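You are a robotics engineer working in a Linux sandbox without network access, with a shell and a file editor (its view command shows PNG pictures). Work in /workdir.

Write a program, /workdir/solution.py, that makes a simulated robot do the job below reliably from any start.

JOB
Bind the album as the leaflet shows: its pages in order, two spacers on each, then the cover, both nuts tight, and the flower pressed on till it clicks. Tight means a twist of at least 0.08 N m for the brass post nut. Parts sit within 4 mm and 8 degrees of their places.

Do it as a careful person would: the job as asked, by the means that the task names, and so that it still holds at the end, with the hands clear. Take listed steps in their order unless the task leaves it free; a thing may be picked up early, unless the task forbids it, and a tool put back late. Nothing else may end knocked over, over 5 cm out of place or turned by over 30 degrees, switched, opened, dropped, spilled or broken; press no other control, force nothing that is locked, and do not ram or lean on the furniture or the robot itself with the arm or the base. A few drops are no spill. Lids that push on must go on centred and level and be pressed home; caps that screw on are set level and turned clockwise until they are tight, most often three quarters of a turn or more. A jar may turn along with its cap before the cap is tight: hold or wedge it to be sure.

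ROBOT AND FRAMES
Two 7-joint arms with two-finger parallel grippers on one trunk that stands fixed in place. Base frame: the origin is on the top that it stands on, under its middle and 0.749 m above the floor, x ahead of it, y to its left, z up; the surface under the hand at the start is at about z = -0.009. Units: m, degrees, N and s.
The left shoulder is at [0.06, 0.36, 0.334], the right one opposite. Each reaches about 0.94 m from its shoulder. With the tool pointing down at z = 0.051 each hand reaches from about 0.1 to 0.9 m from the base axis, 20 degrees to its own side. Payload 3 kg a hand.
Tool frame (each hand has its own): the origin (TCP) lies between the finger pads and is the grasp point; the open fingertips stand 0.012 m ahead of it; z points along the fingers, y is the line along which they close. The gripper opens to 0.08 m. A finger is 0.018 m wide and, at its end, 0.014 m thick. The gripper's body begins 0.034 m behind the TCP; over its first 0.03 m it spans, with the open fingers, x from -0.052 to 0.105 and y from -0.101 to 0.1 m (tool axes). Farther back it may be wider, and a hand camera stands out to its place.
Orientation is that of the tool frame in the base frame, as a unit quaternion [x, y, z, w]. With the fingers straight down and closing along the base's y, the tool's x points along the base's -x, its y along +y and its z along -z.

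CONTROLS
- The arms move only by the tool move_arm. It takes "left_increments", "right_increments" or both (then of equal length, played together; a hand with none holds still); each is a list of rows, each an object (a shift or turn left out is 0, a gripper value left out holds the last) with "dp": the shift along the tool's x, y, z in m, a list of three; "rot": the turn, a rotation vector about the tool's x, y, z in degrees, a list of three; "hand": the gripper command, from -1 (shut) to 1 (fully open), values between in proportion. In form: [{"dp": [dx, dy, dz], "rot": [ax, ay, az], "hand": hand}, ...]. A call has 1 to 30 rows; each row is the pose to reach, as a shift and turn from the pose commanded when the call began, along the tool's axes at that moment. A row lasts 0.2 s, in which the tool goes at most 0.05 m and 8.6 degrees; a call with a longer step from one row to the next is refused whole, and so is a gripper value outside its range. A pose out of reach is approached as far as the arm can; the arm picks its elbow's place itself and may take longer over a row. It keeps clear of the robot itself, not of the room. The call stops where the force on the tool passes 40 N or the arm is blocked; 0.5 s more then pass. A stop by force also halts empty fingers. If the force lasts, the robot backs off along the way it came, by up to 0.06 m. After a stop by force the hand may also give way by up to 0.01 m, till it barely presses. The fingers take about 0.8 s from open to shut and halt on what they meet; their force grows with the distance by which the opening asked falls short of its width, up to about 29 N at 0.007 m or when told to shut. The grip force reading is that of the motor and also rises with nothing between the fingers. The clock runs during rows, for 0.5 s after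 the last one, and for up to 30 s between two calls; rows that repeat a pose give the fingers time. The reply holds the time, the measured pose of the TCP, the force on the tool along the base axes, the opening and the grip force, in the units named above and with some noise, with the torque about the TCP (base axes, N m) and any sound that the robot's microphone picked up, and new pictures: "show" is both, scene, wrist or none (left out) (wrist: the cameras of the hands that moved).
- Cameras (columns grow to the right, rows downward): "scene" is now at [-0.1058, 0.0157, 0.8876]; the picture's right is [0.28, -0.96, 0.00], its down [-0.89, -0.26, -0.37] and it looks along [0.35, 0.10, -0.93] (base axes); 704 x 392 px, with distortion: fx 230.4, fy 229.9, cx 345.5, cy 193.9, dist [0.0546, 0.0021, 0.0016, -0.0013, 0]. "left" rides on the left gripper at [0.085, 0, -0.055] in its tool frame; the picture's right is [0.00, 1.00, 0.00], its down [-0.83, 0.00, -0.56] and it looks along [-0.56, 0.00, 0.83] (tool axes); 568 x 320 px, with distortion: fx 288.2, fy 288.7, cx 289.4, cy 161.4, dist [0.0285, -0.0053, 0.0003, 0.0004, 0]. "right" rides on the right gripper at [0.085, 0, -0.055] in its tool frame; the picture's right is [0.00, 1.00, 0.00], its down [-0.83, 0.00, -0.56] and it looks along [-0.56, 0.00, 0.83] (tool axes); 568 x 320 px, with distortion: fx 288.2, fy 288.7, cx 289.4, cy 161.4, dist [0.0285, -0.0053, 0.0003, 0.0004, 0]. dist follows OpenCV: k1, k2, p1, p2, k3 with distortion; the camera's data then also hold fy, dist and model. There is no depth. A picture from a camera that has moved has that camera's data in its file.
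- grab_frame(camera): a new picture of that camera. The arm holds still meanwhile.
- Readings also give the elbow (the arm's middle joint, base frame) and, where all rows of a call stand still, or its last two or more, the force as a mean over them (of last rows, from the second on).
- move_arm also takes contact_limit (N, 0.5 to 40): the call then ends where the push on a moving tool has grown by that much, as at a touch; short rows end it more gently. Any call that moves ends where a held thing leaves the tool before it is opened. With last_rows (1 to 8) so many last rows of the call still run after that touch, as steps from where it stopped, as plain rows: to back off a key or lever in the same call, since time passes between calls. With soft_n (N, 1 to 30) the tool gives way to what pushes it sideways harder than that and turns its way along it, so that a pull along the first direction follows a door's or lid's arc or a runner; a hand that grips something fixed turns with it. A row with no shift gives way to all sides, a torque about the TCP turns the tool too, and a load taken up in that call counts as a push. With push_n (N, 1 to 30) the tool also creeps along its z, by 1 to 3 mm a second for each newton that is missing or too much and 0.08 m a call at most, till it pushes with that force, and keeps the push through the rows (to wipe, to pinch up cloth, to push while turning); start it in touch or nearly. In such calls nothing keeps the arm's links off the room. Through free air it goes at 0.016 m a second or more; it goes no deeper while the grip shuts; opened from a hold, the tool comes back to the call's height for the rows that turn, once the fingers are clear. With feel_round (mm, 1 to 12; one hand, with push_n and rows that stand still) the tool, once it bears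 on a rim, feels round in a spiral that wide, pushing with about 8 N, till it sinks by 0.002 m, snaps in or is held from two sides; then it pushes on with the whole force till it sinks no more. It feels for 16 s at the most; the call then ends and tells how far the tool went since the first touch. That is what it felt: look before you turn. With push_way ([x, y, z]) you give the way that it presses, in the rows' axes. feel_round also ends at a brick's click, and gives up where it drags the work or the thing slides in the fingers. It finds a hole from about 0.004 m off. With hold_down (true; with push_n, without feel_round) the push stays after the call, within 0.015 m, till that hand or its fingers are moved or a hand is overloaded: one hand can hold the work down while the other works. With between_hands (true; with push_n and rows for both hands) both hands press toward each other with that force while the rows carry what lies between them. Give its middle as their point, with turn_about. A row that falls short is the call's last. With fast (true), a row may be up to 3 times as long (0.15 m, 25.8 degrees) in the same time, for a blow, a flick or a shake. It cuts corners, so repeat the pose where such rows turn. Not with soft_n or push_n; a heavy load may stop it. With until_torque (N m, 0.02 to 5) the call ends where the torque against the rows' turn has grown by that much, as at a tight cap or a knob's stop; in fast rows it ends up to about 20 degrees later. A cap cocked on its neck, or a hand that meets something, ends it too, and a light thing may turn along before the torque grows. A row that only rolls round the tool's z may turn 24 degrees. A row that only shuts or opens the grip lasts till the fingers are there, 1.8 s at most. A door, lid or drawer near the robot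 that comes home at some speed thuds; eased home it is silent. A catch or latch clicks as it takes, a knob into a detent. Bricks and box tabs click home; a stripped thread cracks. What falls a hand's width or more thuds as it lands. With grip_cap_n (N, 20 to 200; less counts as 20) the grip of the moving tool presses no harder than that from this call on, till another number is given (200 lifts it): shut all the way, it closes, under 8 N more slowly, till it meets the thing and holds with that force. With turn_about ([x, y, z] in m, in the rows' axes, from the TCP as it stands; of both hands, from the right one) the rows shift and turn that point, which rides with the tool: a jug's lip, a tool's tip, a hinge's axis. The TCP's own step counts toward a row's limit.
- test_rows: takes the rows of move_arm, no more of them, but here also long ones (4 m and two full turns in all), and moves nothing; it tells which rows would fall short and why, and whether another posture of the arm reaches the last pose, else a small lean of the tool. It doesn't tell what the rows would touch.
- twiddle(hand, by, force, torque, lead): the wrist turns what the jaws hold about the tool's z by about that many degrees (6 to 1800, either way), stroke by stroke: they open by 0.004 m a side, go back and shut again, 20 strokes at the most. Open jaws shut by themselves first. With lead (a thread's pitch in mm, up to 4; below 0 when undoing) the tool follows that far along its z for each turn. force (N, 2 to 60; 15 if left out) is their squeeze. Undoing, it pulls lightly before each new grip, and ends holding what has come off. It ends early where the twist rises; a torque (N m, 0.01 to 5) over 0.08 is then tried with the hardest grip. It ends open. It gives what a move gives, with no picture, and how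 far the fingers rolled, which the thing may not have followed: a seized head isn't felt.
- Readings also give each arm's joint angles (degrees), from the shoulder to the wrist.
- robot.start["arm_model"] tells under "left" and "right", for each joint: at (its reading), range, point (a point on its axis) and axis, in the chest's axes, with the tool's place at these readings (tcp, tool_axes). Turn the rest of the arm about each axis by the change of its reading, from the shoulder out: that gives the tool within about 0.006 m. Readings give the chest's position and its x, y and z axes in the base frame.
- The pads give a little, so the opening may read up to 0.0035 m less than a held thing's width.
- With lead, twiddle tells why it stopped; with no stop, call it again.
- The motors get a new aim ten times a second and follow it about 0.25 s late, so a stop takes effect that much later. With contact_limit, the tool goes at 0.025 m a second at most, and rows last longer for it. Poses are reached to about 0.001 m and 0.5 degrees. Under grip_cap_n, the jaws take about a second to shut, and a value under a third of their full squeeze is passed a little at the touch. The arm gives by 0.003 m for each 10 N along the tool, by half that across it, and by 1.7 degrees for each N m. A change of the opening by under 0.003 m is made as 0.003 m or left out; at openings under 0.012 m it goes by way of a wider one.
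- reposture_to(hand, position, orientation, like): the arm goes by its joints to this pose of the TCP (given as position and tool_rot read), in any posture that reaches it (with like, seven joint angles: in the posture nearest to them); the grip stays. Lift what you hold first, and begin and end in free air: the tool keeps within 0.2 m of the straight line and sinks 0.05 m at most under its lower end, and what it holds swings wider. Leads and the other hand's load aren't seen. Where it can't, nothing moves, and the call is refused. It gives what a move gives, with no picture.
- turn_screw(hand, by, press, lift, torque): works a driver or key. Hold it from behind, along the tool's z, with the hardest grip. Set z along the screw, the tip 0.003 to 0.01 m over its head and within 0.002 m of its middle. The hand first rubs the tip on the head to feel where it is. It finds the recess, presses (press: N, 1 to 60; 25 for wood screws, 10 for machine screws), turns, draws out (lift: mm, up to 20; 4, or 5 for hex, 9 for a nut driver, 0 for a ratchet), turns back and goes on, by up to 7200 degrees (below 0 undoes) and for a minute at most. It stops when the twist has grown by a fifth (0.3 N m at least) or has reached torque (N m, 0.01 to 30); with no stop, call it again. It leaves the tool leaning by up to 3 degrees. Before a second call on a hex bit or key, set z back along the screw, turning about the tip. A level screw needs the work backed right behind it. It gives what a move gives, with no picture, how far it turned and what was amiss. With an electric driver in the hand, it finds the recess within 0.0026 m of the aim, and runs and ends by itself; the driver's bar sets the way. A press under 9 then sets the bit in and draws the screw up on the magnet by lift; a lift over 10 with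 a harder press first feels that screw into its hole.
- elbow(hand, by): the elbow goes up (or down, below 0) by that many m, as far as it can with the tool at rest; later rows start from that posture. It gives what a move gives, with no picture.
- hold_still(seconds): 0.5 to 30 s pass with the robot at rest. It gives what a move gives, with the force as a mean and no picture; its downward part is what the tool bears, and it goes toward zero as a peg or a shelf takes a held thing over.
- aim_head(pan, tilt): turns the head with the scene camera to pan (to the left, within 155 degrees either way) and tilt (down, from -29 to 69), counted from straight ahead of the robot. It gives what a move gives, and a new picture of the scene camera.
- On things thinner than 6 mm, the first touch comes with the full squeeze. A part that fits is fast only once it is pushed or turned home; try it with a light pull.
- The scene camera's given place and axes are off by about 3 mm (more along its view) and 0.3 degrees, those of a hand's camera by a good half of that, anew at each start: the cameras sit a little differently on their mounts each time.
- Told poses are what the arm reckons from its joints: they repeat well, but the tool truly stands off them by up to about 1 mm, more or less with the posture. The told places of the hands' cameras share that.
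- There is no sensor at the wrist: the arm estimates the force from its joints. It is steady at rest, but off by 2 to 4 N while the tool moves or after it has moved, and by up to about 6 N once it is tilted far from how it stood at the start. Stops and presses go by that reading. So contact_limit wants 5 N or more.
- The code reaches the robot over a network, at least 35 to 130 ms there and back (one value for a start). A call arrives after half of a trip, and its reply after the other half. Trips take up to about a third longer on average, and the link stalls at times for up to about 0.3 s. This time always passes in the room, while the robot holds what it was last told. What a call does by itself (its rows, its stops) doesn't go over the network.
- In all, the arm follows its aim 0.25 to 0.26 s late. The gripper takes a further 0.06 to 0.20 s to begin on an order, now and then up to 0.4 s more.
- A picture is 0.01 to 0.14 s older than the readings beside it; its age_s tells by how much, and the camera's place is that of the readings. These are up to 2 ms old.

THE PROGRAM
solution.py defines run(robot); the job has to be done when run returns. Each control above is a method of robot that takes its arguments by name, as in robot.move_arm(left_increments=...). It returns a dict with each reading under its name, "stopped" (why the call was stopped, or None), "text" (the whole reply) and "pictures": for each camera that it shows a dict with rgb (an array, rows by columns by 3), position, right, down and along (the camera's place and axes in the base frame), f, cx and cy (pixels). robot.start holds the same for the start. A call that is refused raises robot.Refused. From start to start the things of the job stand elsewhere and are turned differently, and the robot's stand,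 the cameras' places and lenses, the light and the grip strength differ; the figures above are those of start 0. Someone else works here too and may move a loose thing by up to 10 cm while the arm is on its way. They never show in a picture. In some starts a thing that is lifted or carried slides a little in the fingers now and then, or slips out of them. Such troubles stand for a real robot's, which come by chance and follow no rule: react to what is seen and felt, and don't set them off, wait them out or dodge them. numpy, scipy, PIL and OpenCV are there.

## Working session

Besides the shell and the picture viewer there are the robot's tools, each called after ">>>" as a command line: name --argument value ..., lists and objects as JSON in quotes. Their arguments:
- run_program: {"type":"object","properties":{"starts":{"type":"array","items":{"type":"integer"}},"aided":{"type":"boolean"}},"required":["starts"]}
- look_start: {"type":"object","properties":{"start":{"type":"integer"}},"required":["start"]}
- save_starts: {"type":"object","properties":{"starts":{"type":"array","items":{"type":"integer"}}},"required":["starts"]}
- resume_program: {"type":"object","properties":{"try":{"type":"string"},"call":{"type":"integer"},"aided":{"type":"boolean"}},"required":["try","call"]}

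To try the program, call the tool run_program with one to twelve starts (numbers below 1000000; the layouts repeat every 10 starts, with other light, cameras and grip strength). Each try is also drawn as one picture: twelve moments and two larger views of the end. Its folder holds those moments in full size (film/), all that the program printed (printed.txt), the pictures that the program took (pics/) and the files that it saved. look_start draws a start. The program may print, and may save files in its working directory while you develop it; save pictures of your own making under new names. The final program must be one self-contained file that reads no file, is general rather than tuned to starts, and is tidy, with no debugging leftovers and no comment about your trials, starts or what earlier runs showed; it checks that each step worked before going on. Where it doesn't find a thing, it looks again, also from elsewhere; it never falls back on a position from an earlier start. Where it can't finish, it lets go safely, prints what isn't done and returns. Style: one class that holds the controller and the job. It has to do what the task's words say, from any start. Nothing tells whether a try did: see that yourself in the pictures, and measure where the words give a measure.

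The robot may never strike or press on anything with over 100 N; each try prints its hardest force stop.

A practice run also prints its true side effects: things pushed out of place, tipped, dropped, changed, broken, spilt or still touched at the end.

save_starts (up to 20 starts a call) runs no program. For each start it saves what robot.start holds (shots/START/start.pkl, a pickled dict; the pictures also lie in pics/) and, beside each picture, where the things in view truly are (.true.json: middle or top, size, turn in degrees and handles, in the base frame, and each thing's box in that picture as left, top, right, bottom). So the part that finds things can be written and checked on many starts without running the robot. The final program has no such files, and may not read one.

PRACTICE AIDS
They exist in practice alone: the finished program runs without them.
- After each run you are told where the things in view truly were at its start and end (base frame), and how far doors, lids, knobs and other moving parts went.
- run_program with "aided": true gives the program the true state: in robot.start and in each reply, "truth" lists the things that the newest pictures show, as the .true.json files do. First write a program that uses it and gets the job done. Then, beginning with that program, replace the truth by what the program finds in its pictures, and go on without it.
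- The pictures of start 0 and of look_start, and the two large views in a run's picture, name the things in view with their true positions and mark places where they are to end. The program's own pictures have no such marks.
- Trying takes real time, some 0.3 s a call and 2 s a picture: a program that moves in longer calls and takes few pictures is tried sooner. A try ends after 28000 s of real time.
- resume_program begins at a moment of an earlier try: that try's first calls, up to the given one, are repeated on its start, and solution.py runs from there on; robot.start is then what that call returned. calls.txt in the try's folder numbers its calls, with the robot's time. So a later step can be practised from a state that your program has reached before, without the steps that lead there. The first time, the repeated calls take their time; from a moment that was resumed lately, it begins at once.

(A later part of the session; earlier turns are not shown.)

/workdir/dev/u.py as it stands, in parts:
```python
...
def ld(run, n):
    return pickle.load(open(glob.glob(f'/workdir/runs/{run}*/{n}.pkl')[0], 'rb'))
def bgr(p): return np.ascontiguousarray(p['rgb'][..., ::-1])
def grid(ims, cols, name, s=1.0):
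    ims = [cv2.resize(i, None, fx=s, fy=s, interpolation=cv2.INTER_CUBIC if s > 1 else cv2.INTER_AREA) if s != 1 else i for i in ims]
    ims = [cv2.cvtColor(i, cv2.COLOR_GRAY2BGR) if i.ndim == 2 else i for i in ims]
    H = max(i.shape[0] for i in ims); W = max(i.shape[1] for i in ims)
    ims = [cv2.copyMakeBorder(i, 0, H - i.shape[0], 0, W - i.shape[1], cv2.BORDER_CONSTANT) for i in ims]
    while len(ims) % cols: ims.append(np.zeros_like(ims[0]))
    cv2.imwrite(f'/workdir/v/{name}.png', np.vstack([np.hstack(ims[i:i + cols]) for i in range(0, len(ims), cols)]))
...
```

>>> run_program --starts '[10,11,12,13,14,15,16,17,18,19]' --aided true

```text
start 10: the program ran to its end; ended at 81 s after 67 calls; force stops 0; side effects: none; picture: runs/007_start10/film.png
truly, at the start (base frame, m): pink album page middle [0.278, 0.577, 0.0], turned 65.0 degrees; yellow album page middle [0.06, 0.2, 0.0], turned -101.0 degrees; green album page middle [0.327, -0.25, 0.0], turned -69.0 degrees; blue album page middle [0.045, 0.534, 0.0], turned -39.0 degrees; brown spacer middle [0.541, -0.113, -0.001], turned 91.0 degrees; orange album page middle [0.331, 0.295, 0.0], turned 100.0 degrees; teal front cover middle [0.367, -0.029, 0.001], turned 85.0 degrees; brass post nut middle [0.225, -0.165, 0.001], turned 142.0 degrees; brass post nut middle [0.224, -0.049, 0.001], turned -3.0 degrees; white flower middle [0.246, 0.01, 0.0], turned 154.0 degrees; album leaflet middle [0.516, 0.221, 0.128], turned -82.0 degrees; teal back board middle [0.255, 0.134, 0.032], turned -84.0 degrees
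truly, at the end (base frame, m): pink album page middle [0.278, 0.577, 0.0], turned 65.0 degrees; brown spacer middle [0.221, 0.38, -0.001], turned -139.0 degrees; yellow album page middle [0.06, 0.2, 0.0], turned -101.0 degrees; green album page middle [0.327, -0.25, 0.0], turned -69.0 degrees; blue album page middle [0.045, 0.534, 0.0], turned -39.0 degrees; orange album page middle [0.331, 0.295, 0.0], turned 100.0 degrees; teal front cover middle [0.367, -0.029, 0.001], turned 85.0 degrees; brass post nut middle [0.225, -0.165, 0.001], turned 142.0 degrees; brass post nut middle [0.224, -0.049, 0.001], turned -3.0 degrees; white flower middle [0.246, 0.01, 0.0], turned 154.0 degrees; teal back board middle [0.255, 0.134, 0.032], turned -84.0 degrees; album leaflet middle [0.516, 0.221, 0.128], turned -82.0 degrees; white glazed frame middle [0.333, -0.574, 0.001], turned -83.0 degrees; teal shadow case middle [0.361, -0.83, 0.025], turned -84.0 degrees

start 11: the program ran to its end; ended at 85 s after 67 calls; force stops 0; side effects: none; picture: runs/007_start11/film.png
truly, at the start (base frame, m): pink album page middle [0.557, 0.224, 0.003], turned 154.0 degrees; brown spacer middle [0.251, 0.052, 0.002], turned -9.0 degrees; yellow album page middle [0.369, 0.123, 0.003], turned -73.0 degrees; brown spacer middle [0.205, -0.224, 0.002], turned 19.0 degrees; green album page middle [0.463, -0.444, 0.003], turned 105.0 degrees; brown spacer middle [0.445, -0.11, 0.002], turned 9.0 degrees; brown spacer middle [0.493, -0.331, 0.002], turned -4.0 degrees; blue album page middle [0.283, 0.328, 0.003], turned -62.0 degrees; brown spacer middle [0.278, -0.198, 0.002], turned -152.0 degrees; brown spacer middle [0.368, -0.482, 0.002], turned -176.0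 degrees; orange album page middle [0.2, -0.021, 0.003], turned -2.0 degrees; brown spacer middle [0.37, -0.162, 0.002], turned -33.0 degrees; teal front cover middle [0.37, -0.267, 0.004], turned -116.0 degrees; brass post nut middle [0.242, -0.31, 0.004], turned 106.0 degrees; brass post nut middle [0.165, -0.1, 0.004], turned -136.0 degrees; album leaflet middle [0.582, -0.095, 0.131], turned -97.0 degrees
truly, at the end (base frame, m): pink album page middle [0.557, 0.224, 0.003], turned 154.0 degrees; brown spacer middle [0.251, 0.052, 0.002], turned -9.0 degrees; yellow album page middle [0.369, 0.123, 0.003], turned -73.0 degrees; brown spacer middle [0.205, -0.224, 0.002], turned 19.0 degrees; green album page middle [0.463, -0.444, 0.003], turned 105.0 degrees; brown spacer middle [0.445, -0.11, 0.002], turned 9.0 degrees; brown spacer middle [0.493, -0.331, 0.002], turned -4.0 degrees; blue album page middle [0.283, 0.328, 0.003], turned -62.0 degrees; brown spacer middle [0.278, -0.198, 0.002], turned -152.0 degrees; brown spacer middle [0.368, -0.482, 0.002], turned -176.0 degrees; orange album page middle [0.2, -0.021, 0.003], turned -2.0 degrees; brown spacer middle [0.37, -0.162, 0.002], turned -33.0 degrees; teal front cover middle [0.37, -0.267, 0.004], turned -116.0 degrees; brass post nut middle [0.242, -0.31, 0.004], turned 106.0 degrees; brass post nut middle [0.165, -0.1, 0.004], turned -136.0 degrees; teal back board middle [0.343, -0.066, 0.036], turned -94.0 degrees

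start 12: the program ran to its end; ended at 82 s after 67 calls; force stops 0; side effects: none; picture: runs/007_start12/film.png
truly, at the start (base frame, m): pink album page middle [0.419, 0.423, 0.0], turned -133.0 degrees; brown spacer middle [0.43, 0.162, -0.001], turned -176.0 degrees; yellow album page middle [0.252, 0.336, 0.0], turned 9.0 degrees; green album page middle [0.351, -0.273, 0.0], turned 141.0 degrees; blue album page middle [0.256, 0.47, 0.0], turned 90.0 degrees; orange album page middle [0.11, 0.179, 0.0], turned -126.0 degrees; teal front cover middle [0.372, -0.012, 0.0], turned -83.0 degrees; brass post nut middle [0.338, -0.129, 0.0], turned 97.0 degrees; brass post nut middle [0.222, -0.208, 0.0], turned 45.0 degrees; white flower middle [0.225, -0.267, -0.001], turned -166.0 degrees; album leaflet middle [0.565, 0.097, 0.127], turned -87.0 degrees; teal back board middle [0.318, 0.17, 0.032], turned -89.0 degrees
truly, at the end (base frame, m): pink album page middle [0.419, 0.423, 0.0], turned -133.0 degrees; brown spacer middle [0.43, 0.162, -0.001], turned -176.0 degrees; yellow album page middle [0.252, 0.336, 0.0], turned 9.0 degrees; green album page middle [0.351, -0.273, 0.0], turned 141.0 degrees; blue album page middle [0.256, 0.47, 0.0], turned 90.0 degrees; orange album page middle [0.11, 0.179, 0.0], turned -126.0 degrees; teal front cover middle [0.372, -0.012, 0.0], turned -83.0 degrees; brass post nut middle [0.338, -0.129, 0.0], turned 97.0 degrees; brass post nut middle [0.222, -0.208, 0.0], turned 45.0 degrees; white flower middle [0.225, -0.267, -0.001], turned -166.0 degrees; teal back board middle [0.318, 0.17, 0.032], turned -89.0 degrees; album leaflet middle [0.565, 0.097, 0.127], turned -87.0 degrees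; teal shadow case middle [0.343, -0.8, 0.025], turned -89.0 degrees; white glazed frame middle [0.337, -0.542, 0.001], turned -88.0 degrees

start 13: the program ran to its end; ended at 79 s after 67 calls; force stops 0; side effects: none; picture: runs/007_start13/film.png
truly, at the start (base frame, m): pink album page middle [0.495, 0.648, -0.003], turned 13.0 degrees; brown spacer middle [0.381, 0.362, -0.004], turned -61.0 degrees; yellow album page middle [0.239, 0.438, -0.003], turned 19.0 degrees; green album page middle [0.401, -0.19, -0.003], turned 13.0 degrees; blue album page middle [0.303, 0.666, -0.003], turned 18.0 degrees; orange album page middle [0.445, 0.448, -0.003], turned -93.0 degrees; brown spacer middle [0.438, 0.163, -0.004], turned -104.0 degrees; teal front cover middle [0.354, 0.063, -0.002], turned 61.0 degrees; brass post nut middle [0.209, -0.126, -0.002], turned 34.0 degrees; brass post nut middle [0.257, -0.171, -0.002], turned 96.0 degrees; white flower middle [0.149, -0.251, -0.003], turned -100.0 degrees; album leaflet middle [0.595, 0.229, 0.125], turned -94.0 degrees; teal back board middle [0.341, 0.248, 0.029], turned -96.0 degrees
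truly, at the end (base frame, m): pink album page middle [0.495, 0.648, -0.003], turned 13.0 degrees; brown spacer middle [0.381, 0.362, -0.004], turned -61.0 degrees; yellow album page middle [0.239, 0.438, -0.003], turned 19.0 degrees; green album page middle [0.401, -0.19, -0.003], turned 13.0 degrees; brown spacer middle [0.199, 0.313, -0.004], turned 134.0 degrees; blue album page middle [0.303, 0.666, -0.003], turned 18.0 degrees; orange album page middle [0.445, 0.448, -0.003], turned -93.0 degrees; brown spacer middle [0.438, 0.163, -0.004], turned -104.0 degrees; teal front cover middle [0.354, 0.063, -0.002], turned 61.0 degrees; brass post nut middle [0.209, -0.126, -0.002], turned 34.0 degrees; brass post nut middle [0.257, -0.171, -0.002], turned 96.0 degrees; white flower middle [0.149, -0.251, -0.003], turned -100.0 degrees; teal back board middle [0.341, 0.248, 0.029], turned -96.0 degrees; album leaflet middle [0.595, 0.229, 0.125], turned -94.0 degrees; teal shadow case middle [0.232, -0.715, 0.022], turned -96.0 degrees; shadow box leaflet middle [0.475, -0.743, 0.125], turned -96.0 degrees

start 14: the program ran to its end; ended at 83 s after 67 calls; force stops 0; side effects: none; picture: runs/007_start14/film.png
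truly, at the start (base frame, m): pink album page middle [0.521, 0.648, -0.001], turned -137.0 degrees; brown spacer middle [0.376, 0.374, -0.003], turned 11.0 degrees; yellow album page middle [0.201, 0.418, -0.001], turned -133.0 degrees; green album page middle [0.537, -0.149, -0.001], turned 161.0 degrees; orange album page middle [0.341, 0.494, -0.001], turned -88.0 degrees; teal front cover middle [0.392, 0.031, -0.001], turned -81.0 degrees; brass post nut middle [0.136, -0.179, -0.001], turned 79.0 degrees; brass post nut middle [0.184, 0.302, -0.001], turned 5.0 degrees; white flower middle [0.34, -0.249, -0.002], turned 49.0 degrees; album leaflet middle [0.612, 0.297, 0.126], turned -87.0 degrees; teal back board middle [0.351, 0.243, 0.031], turned -90.0 degrees
truly, at the end (base frame, m): pink album page middle [0.521, 0.648, -0.001], turned -137.0 degrees; brown spacer middle [0.376, 0.374, -0.003], turned 11.0 degrees; yellow album page middle [0.201, 0.418, -0.001], turned -133.0 degrees; green album page middle [0.537, -0.149, -0.001], turned 161.0 degrees; brown spacer middle [0.325, 0.335, -0.003], turned -78.0 degrees; blue album page middle [0.141, 0.68, -0.001], turned -30.0 degrees; orange album page middle [0.341, 0.494, -0.001], turned -88.0 degrees; brown spacer middle [0.235, 0.28, -0.003], turned 53.0 degrees; teal front cover middle [0.392, 0.031, -0.001], turned -81.0 degrees; brass post nut middle [0.136, -0.179, -0.001], turned 79.0 degrees; brass post nut middle [0.184, 0.302, -0.001], turned 5.0 degrees; white flower middle [0.34, -0.249, -0.002], turned 49.0 degrees; teal back board middle [0.351, 0.243, 0.031], turned -90.0 degrees; teal shadow case middle [0.353, -0.727, 0.024], turned -90.0 degrees; album leaflet middle [0.612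, 0.297, 0.126], turned -87.0 degrees; white glazed frame middle [0.353, -0.469, -0.001], turned -89.0 degrees

start 15: the program ran to its end; ended at 87 s after 67 calls; force stops 0; side effects: none; picture: runs/007_start15/film.png
truly, at the start (base frame, m): pink album page middle [0.451, 0.35, -0.003], turned 75.0 degrees; yellow album page middle [0.284, 0.134, -0.003], turned -85.0 degrees; green album page middle [0.434, -0.38, -0.003], turned 105.0 degrees; brown spacer middle [0.325, -0.409, -0.004], turned 6.0 degrees; blue album page middle [0.261, 0.414, -0.003], turned 33.0 degrees; orange album page middle [0.419, 0.132, -0.003], turned -92.0 degrees; teal front cover middle [0.203, -0.01, -0.002], turned 1.0 degrees; brass post nut middle [0.373, -0.277, -0.002], turned 84.0 degrees; white flower middle [0.391, -0.23, -0.003], turned -155.0 degrees; album leaflet middle [0.599, -0.077, 0.125], turned -91.0 degrees; teal back board middle [0.347, -0.047, 0.03], turned -91.0 degrees; brass corner cap middle [0.367, -0.605, -0.002], turned -91.0 degrees
truly, at the end (base frame, m): pink album page middle [0.451, 0.35, -0.003], turned 75.0 degrees; yellow album page middle [0.284, 0.134, -0.003], turned -85.0 degrees; green album page middle [0.434, -0.38, -0.003], turned 105.0 degrees; blue album page middle [0.261, 0.414, -0.003], turned 33.0 degrees; orange album page middle [0.419, 0.132, -0.003], turned -92.0 degrees; teal front cover middle [0.203, -0.01, -0.002], turned 1.0 degrees; brass post nut middle [0.373, -0.277, -0.002], turned 84.0 degrees; white flower middle [0.391, -0.23, -0.003], turned -155.0 degrees; teal back board middle [0.347, -0.047, 0.03], turned -91.0 degrees; album leaflet middle [0.599, -0.077, 0.125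], turned -91.0 degrees; brass corner cap middle [0.312, -0.604, -0.002], turned -91.0 degrees; white glazed frame middle [0.34, -0.759, -0.002], turned -90.0 degrees; brass corner cap middle [0.367, -0.605, -0.002], turned -91.0 degrees; brass corner cap middle [0.422, -0.605, -0.002], turned -91.0 degrees

start 16: the program ran to its end; ended at 82 s after 67 calls; force stops 0; side effects: none; picture: runs/007_start16/film.png
truly, at the start (base frame, m): pink album page middle [0.414, 0.601, 0.001], turned -153.0 degrees; brown spacer middle [0.384, 0.331, 0.0], turned -46.0 degrees; green album page middle [0.421, -0.052, 0.001], turned 177.0 degrees; brown spacer middle [0.345, 0.296, 0.0], turned 135.0 degrees; blue album page middle [0.277, 0.776, 0.001], turned -113.0 degrees; brown spacer middle [0.447, 0.43, 0.0], turned 45.0 degrees; orange album page middle [0.207, 0.606, 0.001], turned 3.0 degrees; teal front cover middle [0.429, 0.228, 0.002], turned -87.0 degrees; brass post nut middle [0.162, 0.004, 0.002], turned 67.0 degrees; brass post nut middle [0.561, 0.127, 0.002], turned 37.0 degrees; white flower middle [0.392, 0.094, 0.001], turned 15.0 degrees; teal back board middle [0.366, 0.434, 0.034], turned -92.0 degrees; album leaflet middle [0.601, 0.463, 0.129], turned -92.0 degrees
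truly, at the end (base frame, m): pink album page middle [0.414, 0.601, 0.001], turned -153.0 degrees; brown spacer middle [0.384, 0.331, 0.0], turned -46.0 degrees; yellow album page middle [0.194, 0.456, 0.001], turned -107.0 degrees; brown spacer middle [0.295, 0.293, 0.0], turned -97.0 degrees; green album page middle [0.421, -0.052, 0.001], turned 177.0 degrees; brown spacer middle [0.345, 0.296, 0.0], turned 135.0 degrees; brown spacer middle [0.303, 0.527, 0.0], turned -56.0 degrees; blue album page middle [0.277, 0.776, 0.001], turned -113.0 degrees; brown spacer middle [0.447, 0.43, 0.0], turned 45.0 degrees; orange album page middle [0.207, 0.606, 0.001], turned 3.0 degrees; brown spacer middle [0.231, 0.323, 0.0], turned -29.0 degrees; teal front cover middle [0.429, 0.228, 0.002], turned -87.0 degrees; brass post nut middle [0.162, 0.004, 0.002], turned 67.0 degrees; white glazed frame middle [0.348, -0.278, 0.002], turned -91.0 degrees; long white divider middle [0.23, -0.783, 0.01], turned -92.0 degrees; short pink divider middle [0.264, -0.784, 0.01], turned -92.0 degrees

start 17: the program ran to its end; ended at 84 s after 67 calls; force stops 0; side effects: none; picture: runs/007_start17/film.png
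truly, at the start (base frame, m): pink album page middle [0.447, 0.544, -0.001], turned -55.0 degrees; brown spacer middle [0.427, 0.205, -0.002], turned 129.0 degrees; brown spacer middle [0.077, 0.191, -0.002], turned -122.0 degrees; yellow album page middle [0.24, 0.325, -0.001], turned -170.0 degrees; brown spacer middle [0.298, -0.14, -0.002], turned 153.0 degrees; brown spacer middle [0.47, -0.124, -0.002], turned 43.0 degrees; green album page middle [0.412, -0.256, -0.001], turned -158.0 degrees; brown spacer middle [0.44, 0.123, -0.002], turned -132.0 degrees; brown spacer middle [0.109, -0.064, -0.002], turned -154.0 degrees; brown spacer middle [0.201, -0.068, -0.002], turned -108.0 degrees; brown spacer middle [0.088, -0.187, -0.002], turned 95.0 degrees; orange album page middle [0.185, 0.151, -0.001], turned 105.0 degrees; brown spacer middle [0.13, -0.021, -0.002], turned 25.0 degrees; brown spacer middle [0.298, -0.234, -0.002], turned -7.0 degrees; teal front cover middle [0.371, -0.011, -0.001], turned -95.0 degrees; brass post nut middle [0.274, -0.039, -0.001], turned -18.0 degrees
truly, at the end (base frame, m): pink album page middle [0.447, 0.544, -0.001], turned -55.0 degrees; brown spacer middle [0.427, 0.205, -0.002], turned 129.0 degrees; brown spacer middle [0.077, 0.191, -0.002], turned -122.0 degrees; yellow album page middle [0.24, 0.325, -0.001], turned -170.0 degrees; brown spacer middle [0.298, -0.14, -0.002], turned 153.0 degrees; brown spacer middle [0.47, -0.124, -0.002], turned 43.0 degrees; green album page middle [0.412, -0.256, -0.001], turned -158.0 degrees; brown spacer middle [0.109, -0.064, -0.002], turned -154.0 degrees; blue album page middle [0.162, 0.476, -0.001], turned 18.0 degrees; brown spacer middle [0.201, -0.068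, -0.002], turned -108.0 degrees; brown spacer middle [0.088, -0.187, -0.002], turned 95.0 degrees; orange album page middle [0.185, 0.151, -0.001], turned 105.0 degrees; brown spacer middle [0.13, -0.021, -0.002], turned 25.0 degrees; brown spacer middle [0.298, -0.234, -0.002], turned -7.0 degrees; teal front cover middle [0.371, -0.011, -0.001], turned -95.0 degrees; brass post nut middle [0.274, -0.039, -0.001], turned -18.0 degrees

start 18: the program ran to its end; ended at 81 s after 67 calls; force stops 0; side effects: none; picture: runs/007_start18/film.png
truly, at the start (base frame, m): pink album page middle [0.482, 0.176, -0.003], turned 55.0 degrees; yellow album page middle [0.072, -0.156, -0.003], turned 3.0 degrees; brown spacer middle [0.454, -0.084, -0.004], turned -22.0 degrees; brown spacer middle [0.482, -0.16, -0.004], turned -119.0 degrees; green album page middle [0.383, -0.48, -0.003], turned 155.0 degrees; blue album page middle [0.259, 0.082, -0.003], turned 1.0 degrees; orange album page middle [0.279, 0.288, -0.003], turned 153.0 degrees; brown spacer middle [0.49, -0.209, -0.004], turned 86.0 degrees; teal front cover middle [0.36, -0.328, -0.002], turned -9.0 degrees; brass post nut middle [0.273, -0.556, -0.002], turned -175.0 degrees; white flower middle [0.393, -0.624, -0.003], turned -59.0 degrees; album leaflet middle [0.615, -0.165, 0.125], turned -88.0 degrees; teal back board middle [0.342, -0.152, 0.03], turned -88.0 degrees
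truly, at the end (base frame, m): pink album page middle [0.482, 0.176, -0.003], turned 55.0 degrees; brown spacer middle [0.206, -0.283, -0.004], turned -86.0 degrees; yellow album page middle [0.072, -0.156, -0.003], turned 3.0 degrees; green album page middle [0.383, -0.48, -0.003], turned 155.0 degrees; brown spacer middle [0.211, -0.241, -0.004], turned -176.0 degrees; blue album page middle [0.259, 0.082, -0.003], turned 1.0 degrees; brown spacer middle [0.242, -0.38, -0.004], turned 147.0 degrees; orange album page middle [0.279, 0.288, -0.003], turned 153.0 degrees; teal front cover middle [0.36, -0.328, -0.002], turned -9.0 degrees; brass post nut middle [0.158, -0.401, -0.002], turned -71.0 degrees; white flower middle [0.393, -0.624, -0.003], turned -59.0 degrees; teal back board middle [0.342, -0.152, 0.03], turned -88.0 degrees; album leaflet middle [0.615, -0.165, 0.125], turned -88.0 degrees; brass corner cap middle [0.277, -0.713, -0.002], turned -88.0 degrees; brass corner cap middle [0.332, -0.711, -0.002], turned -88.0 degrees; brass corner cap middle [0.387, -0.709, -0.002], turned -88.0 degrees

start 19: the program ran to its end; ended at 82 s after 67 calls; force stops 0; side effects: none; picture: runs/007_start19/film.png
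truly, at the start (base frame, m): pink album page middle [0.487, 0.185, 0.001], turned -21.0 degrees; brown spacer middle [0.252, 0.048, 0.0], turned 8.0 degrees; yellow album page middle [0.13, -0.061, 0.001], turned 1.0 degrees; brown spacer middle [0.178, -0.228, 0.0], turned 123.0 degrees; brown spacer middle [0.231, -0.298, 0.0], turned 153.0 degrees; green album page middle [0.549, -0.513, 0.001], turned 72.0 degrees; brown spacer middle [0.311, -0.29, 0.0], turned 136.0 degrees; brown spacer middle [0.363, -0.519, 0.0], turned 175.0 degrees; blue album page middle [0.199, 0.121, 0.001], turned -169.0 degrees; orange album page middle [0.368, 0.017, 0.001], turned 73.0 degrees; brown spacer middle [0.231, -0.11, 0.0], turned -74.0 degrees; brown spacer middle [0.414, -0.155, 0.0], turned 172.0 degrees; teal front cover middle [0.392, -0.357, 0.002], turned -88.0 degrees; brass post nut middle [0.276, -0.351, 0.002], turned 29.0 degrees; brass post nut middle [0.505, -0.379, 0.002], turned -111.0 degrees; album leaflet middle [0.567, -0.116, 0.129], turned -89.0 degrees
truly, at the end (base frame, m): pink album page middle [0.487, 0.185, 0.001], turned -21.0 degrees; brown spacer middle [0.252, 0.048, 0.0], turned 8.0 degrees; yellow album page middle [0.13, -0.061, 0.001], turned 1.0 degrees; brown spacer middle [0.178, -0.228, 0.0], turned 123.0 degrees; brown spacer middle [0.231, -0.298, 0.0], turned 153.0 degrees; green album page middle [0.549, -0.513, 0.001], turned 72.0 degrees; brown spacer middle [0.311, -0.29, 0.0], turned 136.0 degrees; brown spacer middle [0.363, -0.519, 0.0], turned 175.0 degrees; blue album page middle [0.199, 0.121, 0.001], turned -169.0 degrees; orange album page middle [0.368, 0.017, 0.001], turned 73.0 degrees; brown spacer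 middle [0.231, -0.11, 0.0], turned -74.0 degrees; brown spacer middle [0.414, -0.155, 0.0], turned 172.0 degrees; teal front cover middle [0.392, -0.357, 0.002], turned -88.0 degrees; brass post nut middle [0.276, -0.351, 0.002], turned 29.0 degrees; brass post nut middle [0.505, -0.379, 0.002], turned -111.0 degrees; teal back board middle [0.323, -0.176, 0.033], turned -86.0 degrees
```

```bash
cd /workdir; grep -h SERVO runs/007_start1[01]/log.txt; grep -l "refused\|stopped" runs/007*/log.txt; cd dev; python3 -c "
from u import *
grid([bgr(ld(f'007_start{s}',n)['pic']) for s,n in [(10,'left4'),(11,'right1'),(12,'right2'),(13,'left3'),(14,'left4'),(15,'right4'),(16,'left4'),(17,'right2'),(18,'right4')]],3,'a',.85)
"
```

```text
SERVO [-0.1,-0.5,-0.4] [0.0,-0.2,-0.2] [0.0,-0.2,-0.3] [0.0,0.0,0.7] [-0.3,-0.2,-0.4] [-0.3,-0.2,-0.3] [0.9,0.9,-0.2] [0.8,1.0,0.6] [0.9,0.9,0.6] [0.9,0.7,0.3]
SERVO [-0.1,0.4,-0.3] [0.2,0.4,-0.4] [0.2,0.4,-0.4] [0.2,-0.7,0.6] [0.1,0.4,-0.5] [0.0,0.4,-0.4] [0.1,-0.6,0.6] [-0.1,-0.5,0.6] [0.2,-0.7,0.6] [0.2,-0.5,0.4]
SERVO [0.7,0.4,-0.6] [0.5,0.4,-0.5] [0.5,0.3,-0.5] [-0.7,-0.7,0.7] [0.4,0.5,-0.8] [0.3,0.3,0.5] [-0.6,-0.5,0.4] [-0.5,-0.8,0.2] [-0.6,0.2,-0.0] [-0.5,-1.0,0.2]
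SERVO [-0.3,0.2,0.2] [-0.3,0.4,0.3] [-0.3,0.4,0.3] [-0.3,0.4,0.3] [0.6,-0.7,-0.3] [-0.1,0.0,0.1] [0.1,0.0,-0.1] [0.1,0.1,-0.3] [0.1,0.0,-0.3] [0.1,0.0,-0.5]
SERVO [0.0,-0.2,-0.6] [0.2,-0.3,-0.6] [0.2,-0.2,-0.6] [0.2,1.1,0.7] [-0.8,-0.7,0.3] [0.2,0.2,-0.9] [0.2,-0.0,0.4] [0.1,0.3,0.7] [0.2,-0.1,0.5] [0.3,-0.0,0.5]
SERVO [0.2,0.0,-0.1] [-0.1,0.0,-0.0] [-0.1,0.0,-0.0] [-0.1,0.0,-0.0] [-0.1,0.0,-0.0] [-0.1,0.0,-0.0] [-0.1,0.0,-0.0] [0.9,0.0,0.7] [0.9,0.3,0.2] [0.8,0.3,-0.1]
```

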